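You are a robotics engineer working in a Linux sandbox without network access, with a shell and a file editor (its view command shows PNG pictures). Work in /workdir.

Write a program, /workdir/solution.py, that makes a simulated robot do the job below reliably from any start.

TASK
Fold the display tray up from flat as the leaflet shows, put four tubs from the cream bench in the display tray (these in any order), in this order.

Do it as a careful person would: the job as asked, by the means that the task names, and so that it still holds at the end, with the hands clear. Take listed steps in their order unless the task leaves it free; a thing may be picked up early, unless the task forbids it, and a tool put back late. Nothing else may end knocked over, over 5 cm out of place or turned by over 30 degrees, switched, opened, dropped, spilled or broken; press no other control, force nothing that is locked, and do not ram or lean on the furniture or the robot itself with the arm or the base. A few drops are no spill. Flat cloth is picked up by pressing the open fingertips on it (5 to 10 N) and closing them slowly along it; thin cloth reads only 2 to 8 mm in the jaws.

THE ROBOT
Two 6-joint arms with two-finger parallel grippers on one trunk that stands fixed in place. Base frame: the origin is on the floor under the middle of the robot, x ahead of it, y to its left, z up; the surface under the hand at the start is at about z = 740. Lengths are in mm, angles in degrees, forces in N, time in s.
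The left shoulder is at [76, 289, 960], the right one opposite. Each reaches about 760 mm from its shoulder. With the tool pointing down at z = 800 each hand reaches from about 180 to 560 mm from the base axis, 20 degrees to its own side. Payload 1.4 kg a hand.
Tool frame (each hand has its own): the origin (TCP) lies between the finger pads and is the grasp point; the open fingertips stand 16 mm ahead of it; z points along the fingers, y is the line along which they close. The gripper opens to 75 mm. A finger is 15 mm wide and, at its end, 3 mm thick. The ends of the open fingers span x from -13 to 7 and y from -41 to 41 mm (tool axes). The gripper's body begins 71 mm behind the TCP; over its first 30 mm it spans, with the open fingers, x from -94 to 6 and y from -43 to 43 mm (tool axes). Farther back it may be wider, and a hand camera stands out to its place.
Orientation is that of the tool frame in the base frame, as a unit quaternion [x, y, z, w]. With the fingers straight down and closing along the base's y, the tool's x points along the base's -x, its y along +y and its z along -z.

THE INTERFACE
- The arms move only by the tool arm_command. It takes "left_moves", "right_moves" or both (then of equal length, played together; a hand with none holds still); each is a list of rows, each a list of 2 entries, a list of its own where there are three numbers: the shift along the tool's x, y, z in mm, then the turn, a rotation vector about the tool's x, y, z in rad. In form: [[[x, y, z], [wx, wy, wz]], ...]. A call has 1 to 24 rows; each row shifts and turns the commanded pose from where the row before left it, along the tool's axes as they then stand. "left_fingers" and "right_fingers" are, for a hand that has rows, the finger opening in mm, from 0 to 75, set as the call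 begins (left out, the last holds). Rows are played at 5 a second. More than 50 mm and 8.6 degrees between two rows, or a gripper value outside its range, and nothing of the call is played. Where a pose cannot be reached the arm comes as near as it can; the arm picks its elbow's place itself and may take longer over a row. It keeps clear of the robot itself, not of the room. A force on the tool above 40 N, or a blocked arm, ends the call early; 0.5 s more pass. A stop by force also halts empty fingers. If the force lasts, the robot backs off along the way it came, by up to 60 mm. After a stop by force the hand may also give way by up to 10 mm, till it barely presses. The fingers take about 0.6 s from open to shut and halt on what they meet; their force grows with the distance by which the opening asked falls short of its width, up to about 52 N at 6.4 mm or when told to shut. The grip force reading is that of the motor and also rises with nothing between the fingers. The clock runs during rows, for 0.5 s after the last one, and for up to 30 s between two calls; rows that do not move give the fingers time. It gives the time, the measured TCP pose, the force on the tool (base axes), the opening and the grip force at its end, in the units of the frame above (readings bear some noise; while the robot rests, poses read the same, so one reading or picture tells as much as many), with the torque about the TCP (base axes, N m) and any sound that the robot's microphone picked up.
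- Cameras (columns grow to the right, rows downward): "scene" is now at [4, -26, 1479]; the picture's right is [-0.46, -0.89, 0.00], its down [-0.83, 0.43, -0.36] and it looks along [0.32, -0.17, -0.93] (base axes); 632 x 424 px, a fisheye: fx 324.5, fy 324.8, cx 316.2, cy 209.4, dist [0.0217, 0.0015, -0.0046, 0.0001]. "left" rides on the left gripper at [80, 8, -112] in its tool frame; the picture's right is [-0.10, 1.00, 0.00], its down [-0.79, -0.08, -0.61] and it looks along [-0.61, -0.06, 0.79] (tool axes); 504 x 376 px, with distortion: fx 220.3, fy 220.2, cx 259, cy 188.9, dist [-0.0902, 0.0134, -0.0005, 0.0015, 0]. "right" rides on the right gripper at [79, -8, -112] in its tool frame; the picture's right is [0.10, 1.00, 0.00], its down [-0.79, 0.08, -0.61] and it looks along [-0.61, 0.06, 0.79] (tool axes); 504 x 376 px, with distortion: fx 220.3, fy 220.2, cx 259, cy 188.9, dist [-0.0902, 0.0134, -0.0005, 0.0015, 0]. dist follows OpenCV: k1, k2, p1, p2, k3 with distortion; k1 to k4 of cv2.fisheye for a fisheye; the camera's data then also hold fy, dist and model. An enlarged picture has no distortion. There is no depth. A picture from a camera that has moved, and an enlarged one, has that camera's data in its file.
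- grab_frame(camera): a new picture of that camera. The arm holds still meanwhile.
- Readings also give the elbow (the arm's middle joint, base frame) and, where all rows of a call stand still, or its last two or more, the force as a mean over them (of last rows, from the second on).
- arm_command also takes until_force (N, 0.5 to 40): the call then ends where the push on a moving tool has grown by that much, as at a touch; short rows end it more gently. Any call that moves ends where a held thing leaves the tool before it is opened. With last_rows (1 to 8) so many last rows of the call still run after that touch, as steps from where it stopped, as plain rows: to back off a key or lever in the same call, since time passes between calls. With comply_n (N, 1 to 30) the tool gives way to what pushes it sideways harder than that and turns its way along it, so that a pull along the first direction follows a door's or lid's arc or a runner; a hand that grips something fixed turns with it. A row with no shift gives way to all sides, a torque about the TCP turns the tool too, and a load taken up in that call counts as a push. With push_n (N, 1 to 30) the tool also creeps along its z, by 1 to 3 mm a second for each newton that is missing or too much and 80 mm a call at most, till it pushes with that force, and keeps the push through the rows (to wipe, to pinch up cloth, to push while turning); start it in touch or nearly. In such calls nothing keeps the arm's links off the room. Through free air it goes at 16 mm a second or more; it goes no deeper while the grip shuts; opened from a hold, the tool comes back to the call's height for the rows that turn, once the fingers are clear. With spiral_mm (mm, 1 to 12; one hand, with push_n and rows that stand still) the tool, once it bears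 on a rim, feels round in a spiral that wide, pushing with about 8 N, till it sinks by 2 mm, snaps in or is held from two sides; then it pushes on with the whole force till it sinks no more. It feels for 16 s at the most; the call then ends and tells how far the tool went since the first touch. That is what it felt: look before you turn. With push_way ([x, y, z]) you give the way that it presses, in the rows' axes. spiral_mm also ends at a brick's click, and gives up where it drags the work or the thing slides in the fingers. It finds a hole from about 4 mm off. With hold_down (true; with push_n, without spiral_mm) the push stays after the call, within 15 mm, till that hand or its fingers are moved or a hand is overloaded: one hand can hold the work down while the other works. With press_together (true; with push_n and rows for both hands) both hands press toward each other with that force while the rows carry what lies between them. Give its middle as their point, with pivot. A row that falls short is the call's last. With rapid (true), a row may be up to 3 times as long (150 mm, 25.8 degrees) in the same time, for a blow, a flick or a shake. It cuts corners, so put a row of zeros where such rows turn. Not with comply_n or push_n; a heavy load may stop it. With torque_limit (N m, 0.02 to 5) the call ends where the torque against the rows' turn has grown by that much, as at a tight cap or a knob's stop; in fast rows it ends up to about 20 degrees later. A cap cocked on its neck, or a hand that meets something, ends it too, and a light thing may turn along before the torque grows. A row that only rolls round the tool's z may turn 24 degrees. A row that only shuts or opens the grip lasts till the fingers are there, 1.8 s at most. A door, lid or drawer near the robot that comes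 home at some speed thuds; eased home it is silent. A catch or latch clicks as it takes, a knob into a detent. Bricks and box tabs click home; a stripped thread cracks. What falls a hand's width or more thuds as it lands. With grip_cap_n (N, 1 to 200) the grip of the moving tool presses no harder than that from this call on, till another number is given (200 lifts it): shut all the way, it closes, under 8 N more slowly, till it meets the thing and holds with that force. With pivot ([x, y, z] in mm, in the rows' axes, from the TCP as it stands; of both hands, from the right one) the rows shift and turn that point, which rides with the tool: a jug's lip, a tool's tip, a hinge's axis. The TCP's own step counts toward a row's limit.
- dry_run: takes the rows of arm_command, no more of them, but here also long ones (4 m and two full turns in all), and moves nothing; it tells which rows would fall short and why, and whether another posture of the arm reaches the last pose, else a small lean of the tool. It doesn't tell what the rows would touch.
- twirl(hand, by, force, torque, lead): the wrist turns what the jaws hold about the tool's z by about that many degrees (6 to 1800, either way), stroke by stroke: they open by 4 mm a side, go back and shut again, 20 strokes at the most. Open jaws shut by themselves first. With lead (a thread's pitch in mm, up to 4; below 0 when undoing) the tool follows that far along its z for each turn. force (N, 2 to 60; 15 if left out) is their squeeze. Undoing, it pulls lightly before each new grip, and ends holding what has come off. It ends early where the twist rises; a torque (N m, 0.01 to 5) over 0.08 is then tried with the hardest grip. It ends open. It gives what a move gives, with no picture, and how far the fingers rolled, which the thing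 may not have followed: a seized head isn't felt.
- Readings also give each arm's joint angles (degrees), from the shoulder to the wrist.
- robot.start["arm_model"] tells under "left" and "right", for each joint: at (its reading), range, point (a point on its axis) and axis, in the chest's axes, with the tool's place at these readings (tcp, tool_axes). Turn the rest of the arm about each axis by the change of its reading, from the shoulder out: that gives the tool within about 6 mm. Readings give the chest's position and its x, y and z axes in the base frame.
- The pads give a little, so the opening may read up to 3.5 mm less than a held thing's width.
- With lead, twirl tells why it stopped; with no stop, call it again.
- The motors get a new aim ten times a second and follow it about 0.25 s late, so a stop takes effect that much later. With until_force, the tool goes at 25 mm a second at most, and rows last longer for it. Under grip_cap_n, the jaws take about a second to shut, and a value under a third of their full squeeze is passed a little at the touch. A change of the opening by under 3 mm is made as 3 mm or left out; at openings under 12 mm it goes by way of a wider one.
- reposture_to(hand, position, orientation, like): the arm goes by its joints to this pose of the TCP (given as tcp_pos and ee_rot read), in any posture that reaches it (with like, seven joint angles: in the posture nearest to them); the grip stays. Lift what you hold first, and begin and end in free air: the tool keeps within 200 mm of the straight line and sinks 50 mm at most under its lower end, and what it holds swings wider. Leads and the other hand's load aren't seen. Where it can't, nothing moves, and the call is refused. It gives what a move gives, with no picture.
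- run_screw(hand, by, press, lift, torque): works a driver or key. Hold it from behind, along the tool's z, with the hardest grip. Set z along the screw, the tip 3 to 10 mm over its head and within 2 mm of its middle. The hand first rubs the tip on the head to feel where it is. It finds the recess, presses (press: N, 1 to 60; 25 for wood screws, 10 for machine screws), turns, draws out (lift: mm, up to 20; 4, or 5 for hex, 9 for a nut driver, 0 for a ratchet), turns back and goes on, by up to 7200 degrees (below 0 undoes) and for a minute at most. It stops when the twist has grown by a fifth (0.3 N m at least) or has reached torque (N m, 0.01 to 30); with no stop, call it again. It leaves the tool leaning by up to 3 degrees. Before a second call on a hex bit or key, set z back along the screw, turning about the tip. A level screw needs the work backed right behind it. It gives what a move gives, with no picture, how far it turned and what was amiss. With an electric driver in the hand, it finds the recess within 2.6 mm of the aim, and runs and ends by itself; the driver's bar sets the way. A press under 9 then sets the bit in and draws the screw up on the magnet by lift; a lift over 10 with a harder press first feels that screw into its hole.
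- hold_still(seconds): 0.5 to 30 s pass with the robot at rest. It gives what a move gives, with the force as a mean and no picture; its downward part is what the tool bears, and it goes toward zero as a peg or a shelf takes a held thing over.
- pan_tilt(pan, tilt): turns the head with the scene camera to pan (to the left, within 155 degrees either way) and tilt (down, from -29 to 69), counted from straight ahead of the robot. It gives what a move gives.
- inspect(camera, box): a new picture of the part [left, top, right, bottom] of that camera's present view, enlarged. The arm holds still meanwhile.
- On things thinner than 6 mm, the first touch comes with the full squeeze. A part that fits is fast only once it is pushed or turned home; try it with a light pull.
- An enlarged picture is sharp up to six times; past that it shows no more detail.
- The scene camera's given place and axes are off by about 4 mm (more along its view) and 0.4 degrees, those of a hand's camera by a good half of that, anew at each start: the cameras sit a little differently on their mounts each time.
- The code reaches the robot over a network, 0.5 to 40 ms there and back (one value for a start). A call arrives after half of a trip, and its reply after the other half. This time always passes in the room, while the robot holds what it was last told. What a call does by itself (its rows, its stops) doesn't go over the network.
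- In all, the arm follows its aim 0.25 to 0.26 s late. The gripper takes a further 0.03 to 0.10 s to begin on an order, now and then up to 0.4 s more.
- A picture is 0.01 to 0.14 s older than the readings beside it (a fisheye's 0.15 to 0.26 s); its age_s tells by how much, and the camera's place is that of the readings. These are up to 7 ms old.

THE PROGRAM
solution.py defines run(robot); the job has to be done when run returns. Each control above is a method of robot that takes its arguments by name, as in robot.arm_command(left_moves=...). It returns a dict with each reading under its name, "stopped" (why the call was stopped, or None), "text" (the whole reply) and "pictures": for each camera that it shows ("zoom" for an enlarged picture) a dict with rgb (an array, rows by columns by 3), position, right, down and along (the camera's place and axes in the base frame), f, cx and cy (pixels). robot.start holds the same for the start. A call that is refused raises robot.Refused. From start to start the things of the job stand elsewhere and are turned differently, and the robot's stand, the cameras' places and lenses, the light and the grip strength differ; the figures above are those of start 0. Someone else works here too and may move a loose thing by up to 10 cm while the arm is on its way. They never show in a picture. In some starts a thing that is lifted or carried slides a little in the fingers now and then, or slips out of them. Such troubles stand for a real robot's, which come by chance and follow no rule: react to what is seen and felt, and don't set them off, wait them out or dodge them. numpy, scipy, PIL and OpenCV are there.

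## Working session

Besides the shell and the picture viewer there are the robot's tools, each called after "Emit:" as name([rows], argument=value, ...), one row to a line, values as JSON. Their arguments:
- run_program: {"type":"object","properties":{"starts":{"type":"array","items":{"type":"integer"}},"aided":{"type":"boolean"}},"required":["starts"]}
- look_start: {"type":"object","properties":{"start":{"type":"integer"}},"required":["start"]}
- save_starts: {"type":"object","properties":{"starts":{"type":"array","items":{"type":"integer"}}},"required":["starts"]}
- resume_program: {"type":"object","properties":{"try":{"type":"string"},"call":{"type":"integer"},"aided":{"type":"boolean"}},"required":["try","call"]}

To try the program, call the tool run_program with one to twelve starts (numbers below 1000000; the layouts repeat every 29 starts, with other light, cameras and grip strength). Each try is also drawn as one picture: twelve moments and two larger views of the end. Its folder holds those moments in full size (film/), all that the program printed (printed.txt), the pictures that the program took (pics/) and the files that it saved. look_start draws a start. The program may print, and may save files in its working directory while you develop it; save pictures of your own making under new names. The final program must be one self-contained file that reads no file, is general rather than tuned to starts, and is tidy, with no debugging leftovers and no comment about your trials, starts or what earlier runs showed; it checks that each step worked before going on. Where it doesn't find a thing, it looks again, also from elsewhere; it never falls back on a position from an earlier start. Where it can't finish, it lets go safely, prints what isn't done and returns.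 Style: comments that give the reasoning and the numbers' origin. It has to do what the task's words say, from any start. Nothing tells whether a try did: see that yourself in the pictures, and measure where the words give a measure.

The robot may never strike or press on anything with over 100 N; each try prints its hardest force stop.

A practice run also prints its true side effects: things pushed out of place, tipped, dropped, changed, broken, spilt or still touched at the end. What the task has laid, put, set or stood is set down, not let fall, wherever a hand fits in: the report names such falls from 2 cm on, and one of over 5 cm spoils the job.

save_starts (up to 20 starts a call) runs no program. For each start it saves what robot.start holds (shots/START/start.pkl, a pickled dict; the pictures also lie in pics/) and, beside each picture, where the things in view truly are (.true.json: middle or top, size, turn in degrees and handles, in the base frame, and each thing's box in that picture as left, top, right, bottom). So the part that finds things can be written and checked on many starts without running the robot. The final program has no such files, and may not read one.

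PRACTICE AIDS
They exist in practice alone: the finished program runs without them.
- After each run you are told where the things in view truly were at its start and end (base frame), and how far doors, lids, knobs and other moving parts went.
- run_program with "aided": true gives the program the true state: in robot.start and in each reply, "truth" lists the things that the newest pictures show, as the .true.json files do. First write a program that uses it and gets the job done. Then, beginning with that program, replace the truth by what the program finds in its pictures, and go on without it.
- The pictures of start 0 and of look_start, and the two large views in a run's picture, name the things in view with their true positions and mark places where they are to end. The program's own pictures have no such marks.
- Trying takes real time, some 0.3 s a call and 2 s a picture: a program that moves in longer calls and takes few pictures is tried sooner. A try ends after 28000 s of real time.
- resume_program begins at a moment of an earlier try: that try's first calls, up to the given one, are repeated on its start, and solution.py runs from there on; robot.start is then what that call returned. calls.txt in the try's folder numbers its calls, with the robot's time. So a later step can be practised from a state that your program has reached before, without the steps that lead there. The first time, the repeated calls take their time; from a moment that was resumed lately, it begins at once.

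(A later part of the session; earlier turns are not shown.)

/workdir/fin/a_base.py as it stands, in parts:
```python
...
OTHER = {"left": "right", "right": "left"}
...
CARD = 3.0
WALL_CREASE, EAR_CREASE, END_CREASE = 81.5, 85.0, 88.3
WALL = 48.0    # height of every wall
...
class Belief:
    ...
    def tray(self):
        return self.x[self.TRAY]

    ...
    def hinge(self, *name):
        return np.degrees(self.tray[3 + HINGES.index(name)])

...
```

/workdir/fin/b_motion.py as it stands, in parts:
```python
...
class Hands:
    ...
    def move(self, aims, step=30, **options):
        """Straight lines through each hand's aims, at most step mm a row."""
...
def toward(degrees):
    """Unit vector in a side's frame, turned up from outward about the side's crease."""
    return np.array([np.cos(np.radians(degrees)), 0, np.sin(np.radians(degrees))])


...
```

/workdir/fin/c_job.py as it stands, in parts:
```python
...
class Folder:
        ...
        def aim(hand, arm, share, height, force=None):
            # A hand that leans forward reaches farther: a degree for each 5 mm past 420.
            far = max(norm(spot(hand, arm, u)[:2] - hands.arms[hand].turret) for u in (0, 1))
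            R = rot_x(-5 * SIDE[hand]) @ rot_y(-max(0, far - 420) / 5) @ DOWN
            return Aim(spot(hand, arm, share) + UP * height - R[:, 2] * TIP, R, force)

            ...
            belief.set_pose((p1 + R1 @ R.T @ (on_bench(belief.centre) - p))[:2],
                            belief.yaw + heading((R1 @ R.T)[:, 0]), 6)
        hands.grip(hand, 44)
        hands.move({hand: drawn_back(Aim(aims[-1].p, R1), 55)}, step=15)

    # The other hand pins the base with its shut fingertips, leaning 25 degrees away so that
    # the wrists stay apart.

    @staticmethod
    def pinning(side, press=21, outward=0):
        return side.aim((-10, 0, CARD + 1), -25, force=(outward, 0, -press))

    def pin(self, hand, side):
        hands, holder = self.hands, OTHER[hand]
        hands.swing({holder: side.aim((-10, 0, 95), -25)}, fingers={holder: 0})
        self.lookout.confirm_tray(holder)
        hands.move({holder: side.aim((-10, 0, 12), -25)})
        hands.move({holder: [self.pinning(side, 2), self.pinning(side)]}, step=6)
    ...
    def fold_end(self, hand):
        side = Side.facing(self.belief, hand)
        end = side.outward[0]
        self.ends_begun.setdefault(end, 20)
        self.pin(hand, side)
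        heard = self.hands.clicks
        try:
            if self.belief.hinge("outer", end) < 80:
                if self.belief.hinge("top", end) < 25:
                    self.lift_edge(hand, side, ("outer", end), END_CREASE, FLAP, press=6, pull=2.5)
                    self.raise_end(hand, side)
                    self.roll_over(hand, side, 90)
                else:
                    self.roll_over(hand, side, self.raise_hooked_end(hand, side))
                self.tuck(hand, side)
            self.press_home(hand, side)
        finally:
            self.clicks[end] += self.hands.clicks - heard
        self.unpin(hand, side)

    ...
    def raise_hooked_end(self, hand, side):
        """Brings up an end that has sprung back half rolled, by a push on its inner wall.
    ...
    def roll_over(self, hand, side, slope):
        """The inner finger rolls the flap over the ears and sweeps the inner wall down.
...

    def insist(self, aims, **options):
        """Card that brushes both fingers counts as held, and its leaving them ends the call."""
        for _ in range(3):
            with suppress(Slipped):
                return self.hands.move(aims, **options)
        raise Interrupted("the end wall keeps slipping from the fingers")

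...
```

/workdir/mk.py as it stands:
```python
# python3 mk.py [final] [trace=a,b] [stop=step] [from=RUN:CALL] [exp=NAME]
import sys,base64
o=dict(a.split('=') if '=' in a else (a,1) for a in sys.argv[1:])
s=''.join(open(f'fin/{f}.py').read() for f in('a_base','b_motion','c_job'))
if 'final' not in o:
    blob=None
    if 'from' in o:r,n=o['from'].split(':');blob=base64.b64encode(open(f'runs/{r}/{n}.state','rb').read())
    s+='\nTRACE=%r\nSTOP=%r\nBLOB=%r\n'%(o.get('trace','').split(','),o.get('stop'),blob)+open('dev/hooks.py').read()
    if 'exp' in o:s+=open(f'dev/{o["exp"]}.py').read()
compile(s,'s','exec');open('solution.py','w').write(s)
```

View /workdir/runs/048_start10/mont0.png

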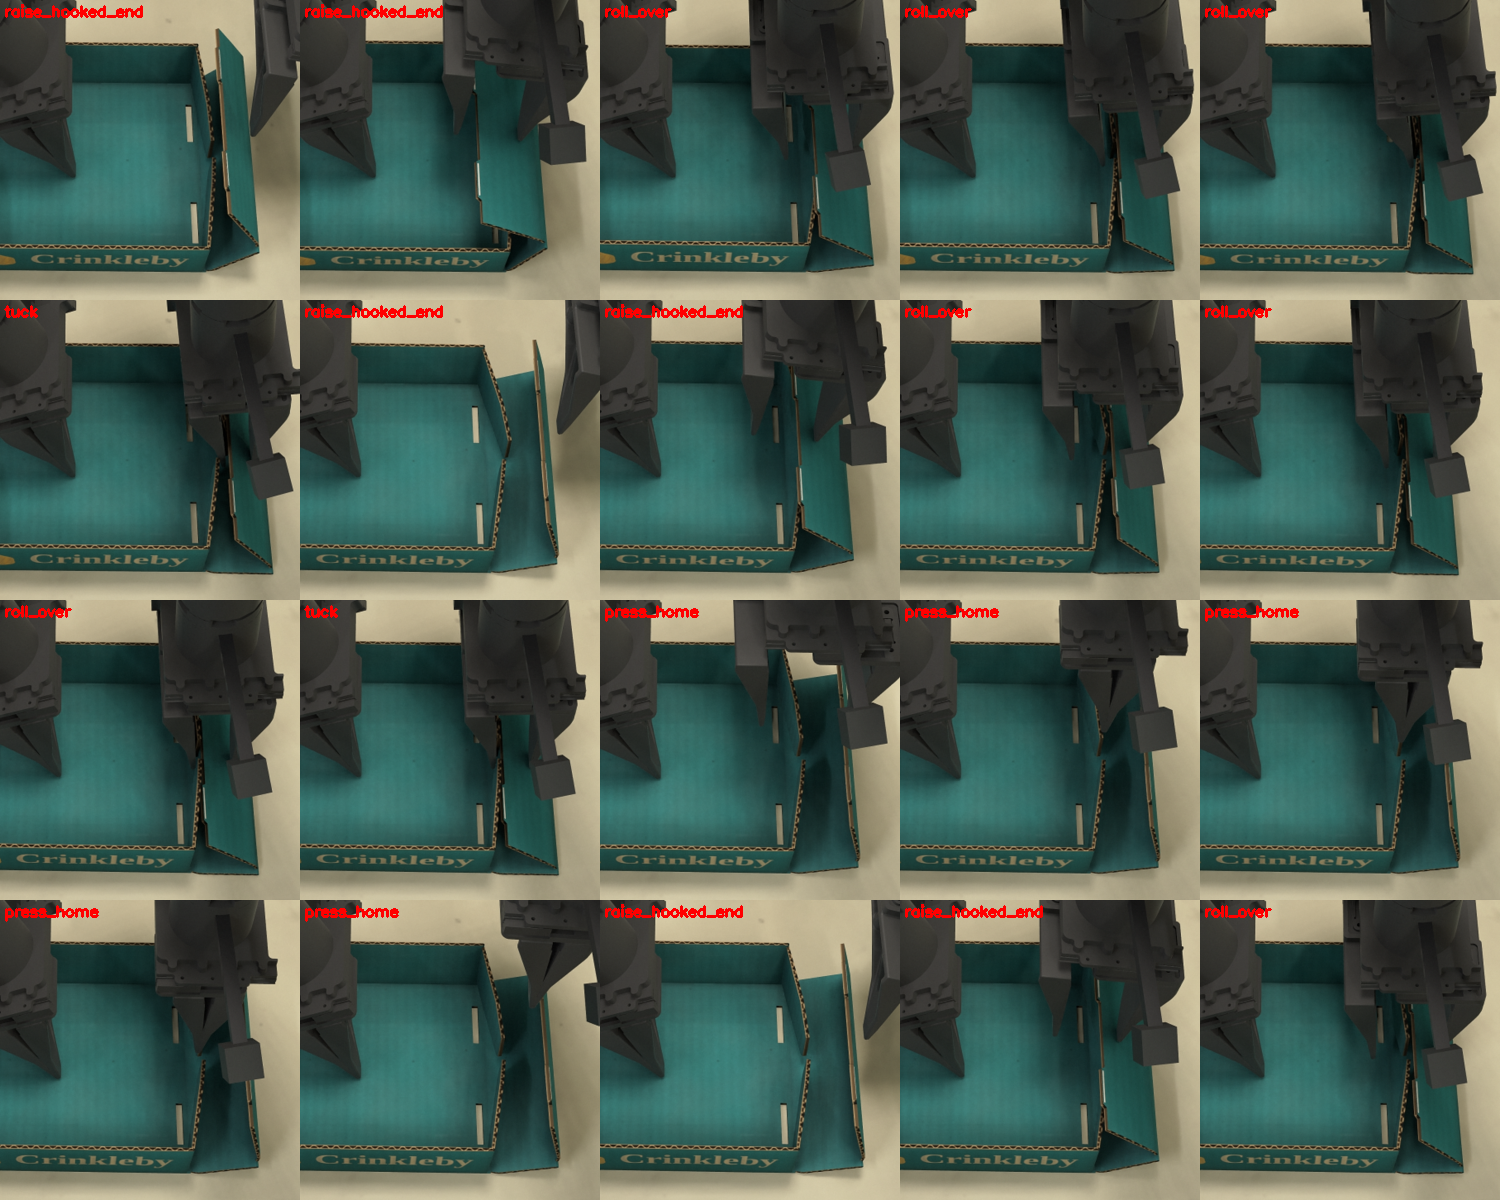

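```bash
cd /workdir; sed -n '/STEP 238/,$p' runs/047_start10/log.txt | cut -c1-190 | head -60
```

```text
STEP 238 t 363 real 591 fold_end right site [430.   0.]
 239   367 pin         l [ 6.8  0.6 92.8] L [25  0] e [-3.3  0.5 -2.2] F [ 2 -6  0] w 0.0 39.0
   see left True q 0.76 m 0 [430.4  -4.4] -89.9 [87 87 76 86 88 82  0  0  0  0  0  0] | T (429,-9,741|89) bw=85 fw=85 lbe=85 lfe=82 rbe=82 rfe=81
 242   369 pin         l [ 7.9 -3.7 10.9] L [25 -1] e [-2.2 -3.5 -1. ] F [0 0 1] w 0.0 38.6
 243   371 pin         l [ 9.8 -5.4 -1.2] L [25 -1] e [-26.7   0.   24.3] F [ 1 -1 26] w 0.0 38.3
 244   374 pin         r [147.7  -0.5 109.9] L [5 0] e [-2.2 -0.4 -0.2] F [ 2 -6  0] w 60.1 0.3
   see right True q 0.63 m 0 [430.2  -4.6] -89.9 [87 87 76 86 88 82  0  0  0  0  0  0] | T (429,-9,741|89) bw=85 fw=85 lbe=85 lfe=82 rbe=82 rfe=81
 247   376 lift_edge   r [163.5  -5.   15. ] L [ 5 -1] e [-0.7 -4.6  0.6] F [ 0 -1  1] w 60.1 0.0
 248   377 lift_edge   r [161.6  -2.1   5.2] L [5 0] e [-0.4 -2.6  5.1] F [ 2 -3 14] w 60.1 0.0
 249   379 lift_edge   r [155.   -1.9   5.4] L [ 5 -1] e [25.8 -4.2  0.7] F [11 -4 12] w 61.0 3.7
 249   379 lift_edge   l [ 7.4 -3.1  0.8] L [25 -1] e [-21.4   1.5  23.5] F [ 3 -1 23] w 0.0 39.1
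 250   382 lift_edge   r [107.2  -0.3  87.1] L [5 0] e [12.4 -1.7 -0.8] F [ 5 -5  3] w 60.5 1.5
 251   383 lift_edge   r [137.   -3.   90.6] L [5 0] e [ 0.2 -2.9  0.1] F [-2  6  0] w 60.1 0.0
 251   383 lift_edge   l [10.5 -4.7 -0.8] L [25 -1] e [-25.8   0.7  24.6] F [ 0  1 25] w 0.0 38.6
 252   384 lift_edge   r [189.1  -1.4 128.3] L [14  0] e [-0.1 -1.4 -2.3] F [ 0  3 -1] w 60.1 0.1
   see right True q 0.69 m 2 [429.9  -4.4] -90.0 [87 87 76 86 88 82  0  0  0 19  0  0] | T (429,-9,741|89) bw=84 fw=84 lbe=85 lfe=82 rbe=82 rfe=81 row=18
 255   386 raise_end   r [188.2  -2.9 129.9] L [15  0] e [-1.1 -3.3 -0.6] F [ 0  0 -2] w 0.0 40.5
 256   387 raise_end   r [207.5  -4.9  19.4] L [25 -1] e [-0.6 -4.6 -0.5] F [ 0 -1  0] w 0.0 40.7
 257   389 raise_end   r [192.4  -2.3   4.5] L [24  0] e [ 4.3 -2.4 -0.9] F [ 6 -1  8] w 0.0 41.2
 258   393 raise_end   r [90.5 -1.5 86.8] L [25  0] e [ 4.1 -1.3 -1.2] F [ 3 -5  1] w 0.0 41.4
 259   396 roll_over   r [75.6  1.1 32. ] L [0 0] e [-5.5 -0.3  2.1] F [0 0 6] w 44.3 0.2
!! roll_over stopped in row 3 (right hand): the held thing left the tool; the commanded pose is now the measured one ['stopped in row 3 (right hand): the held thing left the tool; the comman
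 260   398 roll_over   r [77.3  1.3 23.5] L [0 0] e [0. 0. 0.] F [0 0 2] w 32.2 0.2
 260   398 roll_over   l [ 5.9 -1.6  5.4] L [26 -1] e [0. 0. 0.] F [1 0 4] w 0.0 38.6
   SNAP 0 !!roll_over (429,-9,741|89) bw=86 fw=86 lbe=85 lfe=82 rbe=90 rfe=90 riw=46 row=88 rwt=98
PRINT fold_end was interrupted: stopped in row 3 (right hand): the held thing left the tool; the commanded pose is now the measured one
 262   399 back_off    r [76.2  1.7 23.7] L [1 0] e [-1.   0.4  0.2] F [ 1 -4  1] w 60.3 0.7
 263   401 back_off    r [ 78.6   3.7 117.1] L [0 0] e [ 1.9  2.  -1.9] F [ 0  1 -2] w 60.1 0.2
reposture right [-1.7 -0.3 -0.1] None
 265   404 back_off    l [ 13.4  -1.7 118.8] L [26 -1] e [-0.9 -0.4 -1.9] F [-1  2 -2] w 0.0 39.2
reposture left [-2.1 -0.1 -0.2] None
   see scene True q 0.95 m 1 [430.3  -4.8] -89.9 [87 87 76 86 89 82  0  0  0 48 51 61] | T (429,-10,741|89) lfe=81 rfe=83 riw=21 row=48 rwt=52
   found [ 396.4 -359.7] [366.4 357.9] [467.6 355.2] [ 506.9 -444.6] filled 0 | T  (471,349,780) (391,-367,780) (369,353,780) (500,-453,780)
STEP 269 t 408 real 674 fold_end right site [430.   0.]
 270   412 pin         l [11.5 -0.2 94.6] L [25  0] e [ 1.5 -0.2 -0.4] F [ 2 -5  0] w 0.0 38.6
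   see left True q 0.39 m 1 [430.2  -5. ] -89.9 [87 87 76 86 88 82  0  0  0 47 51 65] | T (429,-10,741|89) bw=85 fw=85 lbe=85 lfe=81 rbe=83 rfe=83 riw=21 row=48 rwt=52
 273   414 pin         l [11.4 -1.2 11.4] L [25  0] e [ 1.5 -1.1 -0.6] F [0 0 2] w 0.0 38.6
 274   417 pin         l [13.8 -5.2 -1.4] L [25 -1] e [-22.7   0.2  24. ] F [ 3  0 28] w 0.0 38.6
 275   420 pin         r [149.1   1.  110.2] L [5 0] e [-0.8  1.1  0.1] F [ 2 -6  0] w 60.1 0.1
   see right True q 0.64 m 0 [430.   -4.1] -90.0 [87 87 75 86 88 82  0  0  0 48 51 65] | T (429,-10,741|89) bw=85 fw=85 lbe=85 lfe=81 rbe=83 rfe=83 riw=21 row=48 rwt=52
 278   421 raise_end   r [148.2   2.6 109.8] L [5 0] e [-2.6  2.2 -0.3] F [ 0 -3  1] w 0.0 40.4
 279   424 raise_end   r [207.1  -1.4  19.2] L [25  0] e [-0.9 -1.3 -0.8] F [ 1 -1  2] w 0.0 40.8
 280   425 raise_end   r [188.6  -1.6   5. ] L [25  0] e [ 0.7 -1.5 -0.6] F [1 2 4] w 0.0 40.6
 281   429 raise_end   r [87.5 -3.5 88.3] L [26 -1] e [ 1.3 -3.1  0.3] F [ 2 -5  1] w 0.0 40.3
 282   432 roll_over   r [81.5  1.6 30.5] L [-1  0] e [0.  0.1 0.8] F [ 1 -2  2] w 44.5 0.1
 283   433 roll_over   r [89.6  0.7 22.4] L [-2  0] e [-0.1  0.6  0.4] F [ 1 -2  2] w 34.4 0.1
 283   433 roll_over   l [10.6 -1.9  3.3] L [25  0] e [-14.    0.9  16.6] F [ 1  1 11] w 0.0 38.1
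 284   434 roll_over   r [94.9  0.1 15.6] L [-3  0] e [-0.1  0.4  0.9] F [-2 -1  3] w 26.3 0.0
 284   434 roll_over   l [10.5 -1.9  3.3] L [25  0] e [-14.1   0.9  16.6] F [ 3 -3 11] w 0.0 38.7
 285   436 tuck        r [85.1 -0.5 16.7] L [0 0] e [ 0.5 -0.4 -0.3] F [-2  5  0] w 2.5 27.8
   SNAP 1 tuck (429,-10,741|89) bw=84 fw=84 lbe=85 lfe=81 rbe=90 rfe=90 riw=19 row=37 rwt=45
PRINT fold_end was interrupted: the end wall did not close over the ears
 287   438 back_off    r [79.4  1.  17.4] L [1 0] e [-4.7  1.   0.1] F [-1 -1 -1] w 59.8 0.0
 288   440 back_off    r [ 78.9   1.7 118.7] L [2 0] e [-1.   0.7 -0.4] F [ 1  1 -2] w 59.9 0.0
reposture right [-0.7 -0.3  1. ] None
 290   443 back_off    l [ 17.5   0.3 120.2] L [26  0] e [-1.5  1.9 -0.3] F [-1  0 -2] w 0.0 39.1
reposture left [-1.8  0.7 -1. ] None
   see scene True q 0.92 m 10 [429.2  -4. ] -89.8 [87 87 75 86 89 82  0  0  0 34 41 66] | T (428,-9,741|89) lfe=81 rfe=81 riw=17 row=37 rwt=42
   found [ 396.4 -359.7] [366.5 357.9] [467.7 355.1] [ 506.9 -444.6] filled 0 | T  (471,349,780) (391,-367,780) (369,353,780) (500,-453,780)
STEP 294 t 447 real 745 fold_end right site [430.   0.]
```

```bash
cd /workdir && python3 - <<'EOF'
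import re
p='fin/c_job.py';s=open(p).read()
a=s.index("    @staticmethod\n    def inner_finger");b=s.index("    def insist(")
s=s[:a]+'''    def roll_over(self, hand, side):
        """The inner finger, leaning clear of the upright flap, rolls it over the ears."""
        fold = np.array([86, 0, WALL + CARD])
        arc = [side.aim(fold + 32 * toward(a) + 4 * toward(a - 90), (180 - a) / 3.6,
                        force=7 * toward(a + 90), offset=-22) for a in (125, 135, 145, 160, 175)]
        self.hands.move({hand: [*arc, side.aim((57, 0, 35), 0, force=(0, 0, -6), offset=-22)]},
                        step=6, fingers={hand: 44})

    def roll_hooked_end(self, hand, side):
        """An end that has sprung back half rolled would only crumple under a push from above.

        So the open fingers straddle it, leaning outward. The lower one stands the outer wall up
        and keeps it there while the hand rights itself, which brings the upper one down."""
        pivot, outer = np.array([END_CREASE, 0, CARD / 2]), self.belief.hinge("outer", side.outward[0])

        def pushing(angle, lean=40, opening=75):
            return side.aim(pivot + 36 * toward(angle) + 2 * toward(angle - 90), lean,
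                            force=5 * toward(angle + 90), offset=opening / 2)

        beside = pivot + WALL * toward(outer) + 10 * toward(-40)
        self.hands.move({hand: [side.aim(beside + up * toward(50), 40, offset=37.5) for up in (75, -14)]},
                        step=20, fingers={hand: 75})
        self.hands.move({hand: [pushing(angle) for angle in np.linspace(outer, 89, 6)]}, step=6)
        for lean, opening in ((40, 62), (40, 49), (40, 36), (0, 36)):
            self.insist({hand: pushing(88, lean, opening)}, fingers={hand: opening})

    def sweep_down(self, hand, side):
        """The fingers grip the card so well that a pinch at a wide angle would lock and pull
        the top strip open. So they close only as fast as the inner wall comes round."""
        # The holder eases off, lest the two hands work against each other through the tray.
        for opening, place, force in ((34, (62, 0, 25), (3, 0, -3)), (26, (68, 0, 18), (4, 0, -3))):
            self.insist({hand: side.aim(place, 0, force=force, offset=-opening / 2),
                         OTHER[hand]: self.pinning(side, 12)}, step=6, fingers={hand: opening})

'''+s[b:]
s=s.replace('''                    self.roll_over(hand, side, 90)
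                else:
                    self.roll_over(hand, side, self.raise_hooked_end(hand, side))
''','''                    self.roll_over(hand, side)
                else:
                    self.roll_hooked_end(hand, side)
                self.sweep_down(hand, side)
''')
open(p,'w').write(s)
EOF
python3 mk.py from=047_start10:269 trace=roll_hooked_end,sweep_down,tuck,press_home stop=stand_in_tray; cat last.sh
```

```text
d=$(ls -d runs/* | tail -1); echo $d; cut -c1-${1:-190} $d/log.txt; cp $d/mont.png m.png 2>/dev/null
```

Emit:
resume_program(try="047_start10", call=269, aided=true)

```text
start 10: the program ran to its end; ended at 516 s after 110 calls; force stops 0; side effects: none; picture: runs/049_start10/film.png
truly, at the start (base frame, mm): display tray middle [474.0, -71.0, 741.0], turned -91.0 degrees; tub middle [500.0, -453.0, 780.0], turned -55.0 degrees; display tray inside top [478.0, -71.0, 743.0], turned -91.0 degrees; tub middle [509.0, 251.0, 780.0], turned -120.0 degrees; tub middle [405.0, 200.0, 780.0], turned -88.0 degrees; tub middle [389.0, -304.0, 780.0], turned -128.0 degrees; display tray right front ear middle [367.0, -190.0, 741.0], turned to 0.0 degrees (shut 90.0, open 0.0); display tray right inner wall middle [470.0, -238.0, 741.0], turned to 0.0 degrees (shut 90.0, open 0.0); display tray right wall top middle [471.0, -211.0, 741.0], turned to 0.0 degrees (shut 90.0, open 0.0)
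truly, at the end (base frame, mm): display tray middle [430.0, -8.0, 741.0], turned -90.0 degrees; tub middle [471.0, 349.0, 780.0], turned -108.0 degrees; display tray inside top [434.0, -8.0, 743.0], turned -90.0 degrees; tub middle [391.0, -367.0, 780.0], turned -138.0 degrees; tub middle [369.0, 353.0, 780.0], turned -63.0 degrees; tub middle [500.0, -453.0, 780.0], turned -55.0 degrees; display tray left front ear middle [385.0, 77.0, 765.0], turned to 89.7 degrees (shut 90.0, open 0.0); display tray right front ear middle [384.0, -93.0, 765.0], turned to 89.7 degrees (shut 90.0, open 0.0); display tray left wall top middle [430.0, 77.0, 789.0], turned to 94.5 degrees (shut 90.0, open 0.0); display tray right wall top middle [429.0, -93.0, 789.0], turned to 94.7 degrees (shut 90.0, open 0.0); display tray left outer wall middle [430.0, 80.0, 766.0], turned to 89.4 degrees (shut 90.0, open 0.0)
truly, parts that move: display tray right front ear turns from 90 (shut) to 0 (open) degrees: 0 at the start, 0 to 96.5 on the way, 89.7 at the end; display tray right inner wall turns from 90 (shut) to 0 (open) degrees: 0 at the start, 0 to 107.5 on the way, 84.5 at the end; display tray right wall top turns from 90 (shut) to 0 (open) degrees: 0 at the start, 0 to 98.3 on the way, 94.7 at the end; display tray left inner wall turns from 90 (shut) to 0 (open) degrees: 0.1 at the start, 0.1 to 109.1 on the way, 84.6 at the end; display tray left wall top turns from 90 (shut) to 0 (open) degrees: -0 at the start, -0 to 98.8 on the way, 94.5 at the end; display tray left front ear turns from 90 (shut) to 0 (open) degrees: 81.4 at the start, 81.3 to 89.7 on the way, 89.7 at the end; display tray right outer wall turns from 90 (shut) to 0 (open) degrees: 47.9 at the start, 47.9 to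 90.8 on the way, 89.4 at the end; display tray left outer wall turns from 90 (shut) to 0 (open) degrees: 0.1 at the start, 0.1 to 90 on the way, 89.4 at the end
```

```bash
cd /workdir && sh last.sh 175
```

```text
runs/049_start10
   see scene True q 0.97 m 1 [430.3  -4.7] -89.9 [87 87 76 86 89 82  0  0  0 47 55 19] | T (429,-10,741|89) lfe=81 rfe=83 riw=21 row=48 rwt=52
   found [ 396.2 -359.8] [366.4 357.9] [467.6 355.2] [ 506.8 -444.7] filled 0 | T  (471,349,780) (391,-367,780) (369,353,780) (500,-453,780)
STEP 272 t 409 real 3 fold_end right site [430.   0.]
 273   413 pin         l [ 9.8 -1.5 96.4] L [25  0] e [-0.3 -1.5  1.4] F [ 2 -6  0] w 0.0 38.8
   see left True q 0.68 m 1 [429.9  -5.6] -89.8 [87 87 76 86 89 82  0  0  0 47 55 19] | T (429,-10,741|89) bw=85 fw=85 lbe=85 lfe=81 rbe=83 rfe=83 riw=21 row=48 rwt=52
 276   415 pin         l [10.7 -2.2 12.6] L [25 -1] e [ 0.6 -2.   0.6] F [ 0 -1  2] w 0.0 38.7
 277   417 pin         l [12.5 -4.3 -0.7] L [25 -1] e [-24.    1.1  24.8] F [ 0  0 24] w 0.0 38.3
 278   420 pin         r [148.9  -0.9 110.3] L [5 0] e [-1.1 -0.7  0.3] F [ 2 -7  0] w 60.1 0.1
   see right True q 0.66 m 1 [429.9  -3.6] -89.9 [87 87 75 86 89 82  0  0  0 47 54 19] | T (429,-10,741|89) bw=85 fw=85 lbe=85 lfe=81 rbe=83 rfe=83 riw=21 row=48 rwt=52
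 281   424 roll_hooked_end r [90.5 -3.5 43.5] L [40 -1] e [-0.3 -3.2 -0.1] F [1 0 2] w 75.1 0.0
   SNAP 0 roll_hooked_end (429,-10,741|89) bw=85 fw=85 lbe=85 lfe=81 rbe=83 rfe=83 riw=21 row=48 rwt=52
 283   426 roll_hooked_end r [59.9  0.2 63.9] L [40  0] e [ 7.4  1.  -4.7] F [ 6 -5  0] w 75.1 0.2
   SNAP 1 roll_hooked_end (429,-10,741|89) bw=84 fw=83 lbe=85 lfe=81 rbe=92 rfe=92 riw=21 row=91 rwt=52
 285   428 roll_hooked_end r [65.3 -0.4 58. ] L [40  0] e [ 7.1  0.4 -6.3] F [4 1 3] w 62.3 0.9
   SNAP 2 roll_hooked_end (429,-10,741|89) bw=83 fw=83 lbe=85 lfe=81 rbe=92 rfe=92 riw=21 row=91 rwt=52
 287   428 roll_hooked_end r [70.4 -0.5 53.9] L [40  0] e [ 7.   0.3 -5.9] F [2 0 3] w 49.3 1.3
   SNAP 3 roll_hooked_end (429,-10,741|89) bw=83 fw=83 lbe=85 lfe=81 rbe=91 rfe=92 riw=21 row=91 rwt=52
 289   430 roll_hooked_end r [75.1 -0.2 50.5] L [41  0] e [ 6.7  0.7 -5.1] F [ 4 -1  4] w 36.5 0.9
   SNAP 4 roll_hooked_end (429,-10,741|89) bw=83 fw=83 lbe=85 lfe=81 rbe=92 rfe=92 riw=22 row=91 rwt=56
 291   432 roll_hooked_end r [69.1 -0.2 40.9] L [1 0] e [11.  -0.9  1.9] F [ 6 -4  6] w 36.7 1.5
   SNAP 5 roll_hooked_end (429,-10,741|89) bw=86 fw=86 lbe=85 lfe=81 rbe=97 rfe=96 riw=38 row=91 rwt=77
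 293   434 sweep_down  r [82.3 -1.1 23.4] L [0 0] e [-7.  -1.   1.3] F [-2  1  5] w 33.8 0.5
 293   434 sweep_down  l [ 9.2 -0.2  3.5] L [25  0] e [-15.3   2.6  16.8] F [ 1 -4 10] w 0.0 39.3
   SNAP 6 sweep_down (429,-10,741|89) bw=86 fw=86 lbe=85 lfe=81 rbe=90 rfe=90 riw=48 row=89 rwt=98
 295   434 sweep_down  r [84.3 -0.5 17.3] L [0 0] e [-9.8 -0.1  2.3] F [-1 -3  5] w 26.3 1.7
 295   434 sweep_down  l [ 9.4 -0.   3.4] L [25  0] e [-15.2   2.8  16.7] F [ 0 -4  9] w 0.0 38.9
   SNAP 7 sweep_down (429,-10,741|89) bw=86 fw=86 lbe=85 lfe=81 rbe=90 rfe=90 riw=60 row=89 rwt=98
 297   436 tuck        r [83.7 -0.4 20. ] L [1 0] e [-0.7 -0.3  3. ] F [3 0 2] w 11.2 16.9
   SNAP 8 tuck (430,-10,741|-90) bw=86 fw=86 lbe=85 lfe=81 rbe=90 rfe=90 riw=108 row=90 rwt=69
 299   438 tuck        r [85.3 -0.7 20. ] L [0 0] e [ 0.7 -0.6  3. ] F [2 1 1] w 9.2 11.8
   SNAP 9 tuck (430,-10,741|-90) bw=86 fw=86 lbe=85 lfe=81 rbe=90 rfe=90 riw=106 row=90 rwt=74
 301   439 tuck        r [86.  -1.1 16.2] L [0 0] e [ 0.6 -2.8  7.7] F [ 2 -3 15] w 9.4 12.4 heard: click, click
   SNAP 10 tuck (430,-10,741|-90) bw=87 fw=87 lbe=85 lfe=81 rbe=90 rfe=90 riw=99 row=90 rwt=81
 303   440 tuck        r [86.6 -0.9  6.5] L [-1  0] e [-0.8 -4.9  8. ] F [ 1 -4 14] w 9.4 13.1
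   SNAP 11 tuck (430,-10,741|-90) bw=88 fw=88 lbe=85 lfe=81 rbe=90 rfe=90 riw=98 row=90 rwt=83
 305   441 tuck        r [87.3 -1.1  8.3] L [0 0] e [ 0.6 -0.3  1.8] F [-3  7  0] w 9.2 12.4
   SNAP 12 tuck (430,-10,741|-90) bw=88 fw=88 lbe=85 lfe=81 rbe=90 rfe=90 riw=98 row=90 rwt=83
 307   442 tuck        r [86.3 -2.8  9.2] L [0 0] e [-0.4 -1.8  2.8] F [ 1 -5  0] w 59.8 0.0
   SNAP 13 tuck (430,-10,741|-90) bw=88 fw=88 lbe=85 lfe=81 rbe=90 rfe=90 riw=97 row=89 rwt=82
 309   444 tuck        r [83.4  1.1 80.2] L [0 0] e [-0.5  1.  -0. ] F [-1  1 -2] w 59.8 0.0
   SNAP 14 tuck (430,-10,741|-90) bw=88 fw=88 lbe=85 lfe=81 rbe=90 rfe=90 riw=97 row=89 rwt=82
 311   445 press_home  r [82.2 -0.7 82.3] L [0 0] e [-0.8 -0.6  2.3] F [ 3 -4  0] w 59.8 0.1
   SNAP 15 press_home (430,-10,741|-90) bw=88 fw=88 lbe=85 lfe=81 rbe=90 rfe=90 riw=97 row=89 rwt=82
 313   446 press_home  r [82.  -0.7 83.6] L [0 0] e [-1.  -0.6  3.6] F [ 4 -6 -1] w 0.0 41.3
   SNAP 16 press_home (430,-10,741|-90) bw=88 fw=88 lbe=85 lfe=81 rbe=90 rfe=90 riw=97 row=89 rwt=82
 315   447 press_home  r [82.8 -2.6 60.7] L [0 0] e [-0.2 -2.5  0.8] F [ 1 -1  2] w 0.0 41.2
   SNAP 17 press_home (430,-10,741|-90) bw=88 fw=88 lbe=85 lfe=81 rbe=90 rfe=90 riw=97 row=89 rwt=82
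 317   449 press_home  r [83.4 -1.5 51.6] L [0 0] e [-1.2 -4.3  9.9] F [-2  4 19] w 0.0 40.9
   SNAP 18 press_home (430,-10,741|-90) bw=88 fw=88 lbe=85 lfe=81 rbe=90 rfe=90 riw=84 row=90 rwt=95
 319   451 press_home  r [102.   -2.8 109.5] L [ 5 -1] e [ 1.8 -2.7 -0.4] F [-3  5 -1] w 0.0 40.7
   SNAP 19 press_home (430,-10,741|-90) bw=88 fw=88 lbe=85 lfe=81 rbe=90 rfe=90 riw=84 row=89 rwt=95
 321   453 unpin       l [6.8 0.8 9. ] L [26  0] e [-3.   0.9  1. ] F [-3  5 -3] w 0.0 38.7
 322   454 unpin       l [ 17.5   2.3 101. ] L [26  0] e [-2.3  2.3  1.1] F [ 0  1 -2] w 0.0 38.8
   see scene True q 0.76 m 2 [430.5  -4.7] -89.8 [87 87 76 86 88 83  0  0  0 89 90 90] | T (430,-10,741|-90) lfe=81 rfe=90 rwt=95
   found [ 396.3 -359.7] [366.6 357.9] [467.7 355.2] [ 506.9 -444.8] filled 0 | T  (471,349,780) (391,-367,780) (369,353,780) (500,-453,780)
STEP 325 t 458 real 107 fold_end left site [430.   0.]
 326   462 pin         r [ 9.6 -0.6 94.8] L [25  2] e [-0.4 -0.5 -0.2] F [ 2 -6 -1] w 0.0 40.7
   see right True q 0.63 m 15 [435.9  -4.4] -89.7 [87 86 76 86 88 83  0  0  0 89 90 90] | T (430,-10,741|-90) bw=88 fw=88 lbe=85 lfe=81 rbe=90 rfe=90 riw=84 row=89 rwt=95
 329   464 pin         r [12.3 -4.7 12.2] L [25  1] e [ 2.1 -4.4  0.4] F [-1  0  1] w 0.0 40.6
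 330   466 pin         r [13.6 -6.7  1. ] L [25  0] e [-20.1  -2.5  23.7] F [ 3  0 30] w 0.0 40.9
 331   469 pin         l [150.4   0.4 109.4] L [5 2] e [ 0.4  0.4 -0.6] F [ 1 -6  0] w 60.5 0.1
   see left True q 0.51 m 4 [434.1  -4.9] -89.1 [87 86 76 86 88 83  0  0  0 89 90 90] | T (430,-10,741|-90) bw=88 fw=88 lbe=85 lfe=81 rfe=90 riw=84 row=89 rwt=95
 334   471 lift_edge   l [163.6  -4.8  14.5] L [5 1] e [-0.5 -4.5 -0.1] F [-1 -1  2] w 60.5 0.0
 335   472 lift_edge   l [162.3  -2.6   4. ] L [5 1] e [-0.6 -1.7  3.7] F [ 1 -3 13] w 60.5 0.1
 336   474 lift_edge   l [155.8  -3.6   4.3] L [5 1] e [25.7 -4.5 -1.5] F [ 8  4 11] w 61.4 4.5
 336   474 lift_edge   r [10.1 -3.3  3.2] L [26  1] e [-15.3   0.1  22.8] F [ 8  1 26] w 0.0 41.0
 337   476 lift_edge   l [108.7  -2.4  86.3] L [5 2] e [12.5 -3.2 -1.6] F [ 5 -5  2] w 60.7 1.4
 338   478 lift_edge   l [140.1  -2.9  88.9] L [4 1] e [ 2.4 -2.7 -0.6] F [-2  6  0] w 60.5 0.1
 338   478 lift_edge   r [11.7 -2.9  2.9] L [26  1] e [-21.6   1.1  25.1] F [ 3  0 25] w 0.0 40.9
 339   479 lift_edge   l [190.4  -0.1 130.5] L [14  2] e [ 1.2 -0.1 -0.2] F [-2  5 -1] w 60.5 0.2
   see left True q 0.68 m 2 [433.7  -5. ] -89.3 [87 86 76 86 88 83 19  0  0 89 90 90] | T (430,-10,741|-90) bw=88 fw=88 lbe=86 lfe=82 low=18 rfe=90 riw=84 row=89 rwt=95
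 342   481 raise_end   l [189.1  -1.7 131. ] L [15  2] e [ 0.1 -1.5  0.2] F [-1  2 -1] w 0.0 36.9
 343   482 raise_end   l [207.7  -4.1  19.8] L [25  1] e [-0.3 -4.  -0.2] F [1 1 2] w 0.0 36.9
 344   484 raise_end   l [186.4  -1.8   3.5] L [25  2] e [-1.3 -1.8 -2.1] F [ 2 -2  1] w 0.0 36.8
 345   488 raise_end   l [91.1 -0.3 85.8] L [25  1] e [ 4.5 -0.1 -2.4] F [ 3 -6  1] w 0.0 36.7
 346   492 roll_over   l [79.   0.4 29.5] L [0 2] e [-4.   0.9 -0.1] F [1 0 5] w 43.9 0.3
 347   493 sweep_down  l [82.6  0.9 21.8] L [-1  2] e [-7.6  2.1  0.4] F [-1 -4  6] w 34.2 0.8
 347   493 sweep_down  r [10.  -1.4  5.2] L [26  1] e [-13.1   0.9  16.5] F [ 3  0 12] w 0.0 40.3
   SNAP 20 sweep_down (430,-10,741|-90) bw=88 lbe=90 lfe=90 liw=47 low=88 lwt=99 rfe=90 riw=84 row=89 rwt=95
 349   494 sweep_down  l [84.4  1.  14.9] L [0 2] e [-10.7   2.5   0.8] F [-5  3  8] w 24.1 3.4
 349   494 sweep_down  r [ 9.8 -1.3  5.2] L [26  1] e [-13.3   1.   16.5] F [ 2  0 11] w 0.0 40.5
   SNAP 21 sweep_down (430,-9,741|-90) bw=88 lbe=90 lfe=90 liw=60 low=89 lwt=98 rfe=90 riw=84 row=89 rwt=95
 351   496 tuck        l [86.2  0.5 17.3] L [0 2] e [1.6 0.6 0.3] F [1 1 1] w 8.8 25.1
   SNAP 22 tuck (430,-8,741|-90) bw=88 lbe=90 lfe=90 liw=109 low=90 lwt=71 rfe=90 riw=84 row=89 rwt=95
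 353   497 tuck        l [86.3  0.5 17.4] L [0 2] e [1.7 0.6 0.4] F [-1  5  2] w 9.2 12.3
   SNAP 23 tuck (430,-8,741|-90) bw=88 lbe=90 lfe=90 liw=109 low=90 lwt=71 rfe=90 riw=84 row=89 rwt=95
 355   498 tuck        l [88.9  0.6 12.6] L [0 2] e [-1.4  1.6  6.5] F [ 0 -1 16] w 9.4 13.1 heard: click, click
   SNAP 24 tuck (430,-8,741|-90) bw=89 lbe=90 lfe=90 liw=100 low=90 lwt=81 rfe=90 riw=84 row=89 rwt=95
 357   500 tuck        l [89.8  0.1  2.5] L [-1  2] e [-5.5  2.5  6.3] F [-2  4 19] w 9.2 13.2
   SNAP 25 tuck (430,-8,741|-90) bw=89 lbe=90 lfe=90 liw=99 low=90 lwt=82 rfe=90 riw=84 row=89 rwt=95
 359   500 tuck        l [89.   1.3  4.9] L [0 2] e [-0.7  1.1  2.4] F [-3  5  4] w 9.2 12.3
   SNAP 26 tuck (430,-8,741|-90) bw=89 lbe=90 lfe=90 liw=99 low=90 lwt=82 rfe=90 riw=84 row=89 rwt=95
 361   502 tuck        l [100.7  -0.7   5.8] L [-2  2] e [10.4 -0.7  2.9] F [ 6 -1  6] w 59.6 0.1
   SNAP 27 tuck (430,-8,741|-90) bw=89 lbe=90 lfe=90 liw=98 low=90 lwt=81 rfe=90 riw=84 row=89 rwt=95
 363   504 tuck        l [82.5  1.5 77.8] L [0 2] e [-1.4  1.5 -2.1] F [ 0  2 -2] w 59.9 0.0
   SNAP 28 tuck (430,-8,741|-90) bw=89 lbe=90 lfe=90 liw=98 low=90 lwt=81 rfe=90 riw=84 row=89 rwt=95
 365   504 press_home  l [82.1 -0.9 78.4] L [0 1] e [-0.9 -0.8 -1.5] F [-3  5  0] w 59.9 0.1
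   SNAP 29 press_home (430,-8,741|-90) bw=89 lbe=90 lfe=90 liw=98 low=90 lwt=81 rfe=90 riw=84 row=89 rwt=95
 367   506 press_home  l [82.6 -2.1 77.7] L [0 1] e [-0.4 -2.  -2.2] F [-1  3  0] w 0.0 39.0
   SNAP 30 press_home (430,-8,741|-90) bw=89 lbe=90 lfe=90 liw=98 low=90 lwt=81 rfe=90 riw=84 row=89 rwt=95
 369   506 press_home  l [81.5 -1.2 59.5] L [0 2] e [-1.4 -1.1 -0.5] F [1 0 2] w 0.0 38.8
   SNAP 31 press_home (430,-8,741|-90) bw=89 lbe=90 lfe=90 liw=98 low=90 lwt=81 rfe=90 riw=84 row=89 rwt=95
 371   508 press_home  l [83.5 -0.2 48.3] L [0 2] e [-4.   0.4  6.6] F [-3  4 18] w 0.0 38.7
   SNAP 32 press_home (430,-8,741|-90) bw=89 lbe=90 lfe=90 liw=86 low=90 lwt=95 rfe=90 riw=84 row=89 rwt=95
 373   510 press_home  l [ 99.5  -2.3 109.1] L [5 1] e [-0.6 -2.2 -0.9] F [-2  4 -2] w 0.0 38.5
   SNAP 33 press_home (430,-8,741|-90) bw=89 fw=89 lfe=90 liw=85 low=89 lwt=94 rfe=90 riw=84 row=89 rwt=95
 375   512 unpin       r [ 8.3 -1.1 10.3] L [26  1] e [-1.6 -0.9  2.2] F [-1  6 -2] w 0.0 40.6
 376   513 unpin       r [ 18.7   1.6 101.4] L [26  2] e [-1.2  1.6  1.1] F [ 0  1 -2] w 0.0 40.9
   see scene True q 0.67 m 2 [430.7  -2.8] -89.7 [87 87 77 86 88 83 91 90 90 89 90 90] | T (430,-8,741|-90) lfe=90 low=89 lwt=94 rfe=90 rwt=95
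   found [366.2 357.8] [ 396.1 -359.9] [467.5 354.9] [ 506.8 -444.8] filled 0 | T  (471,349,780) (391,-367,780) (369,353,780) (500,-453,780)
STEP 379 t 516 real 219 stand_in_tray site [430.   0.]
END t 516 real 219
```

View /workdir/runs/049_start10/mont0.png

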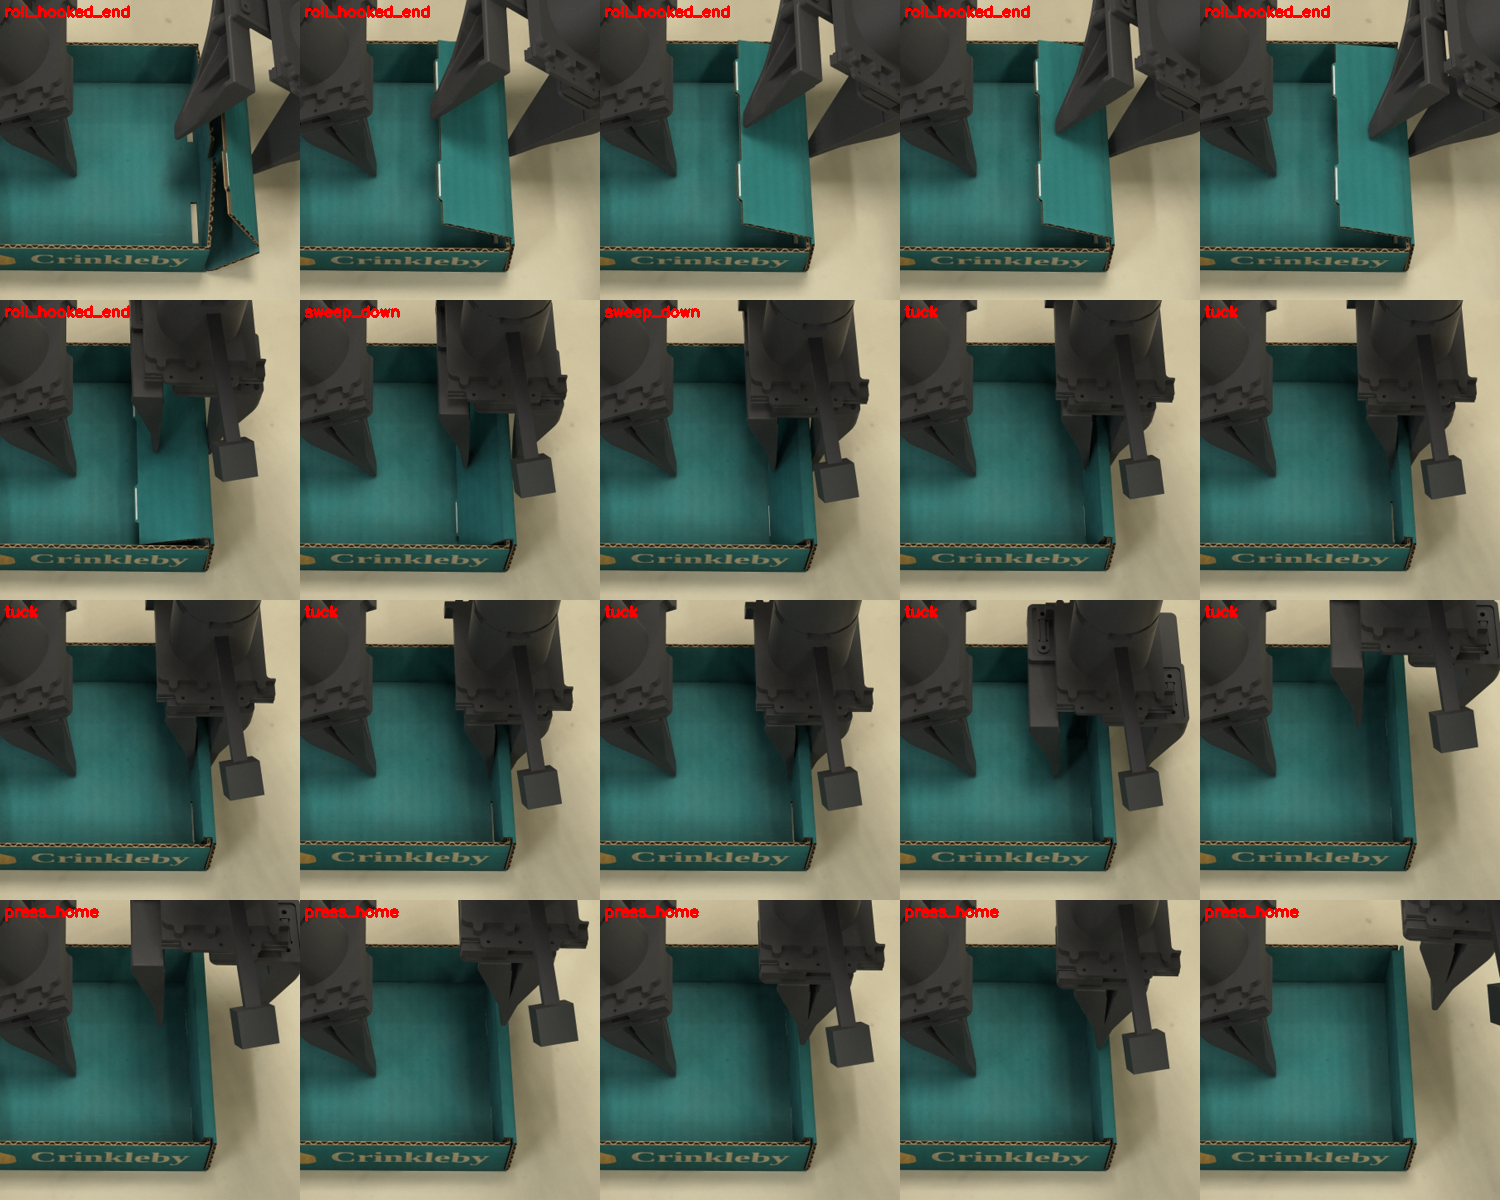

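```bash
cd /workdir
python3 mk.py from=049_start10:379 trace=put_down; tail -5 runs/049_start10/calls.txt
```

```text
375 511.6 s arm_command
376 512.9 s arm_command
377 516.4 s arm_command
378 516.4 s grab_frame
379 516.5 s inspect
```

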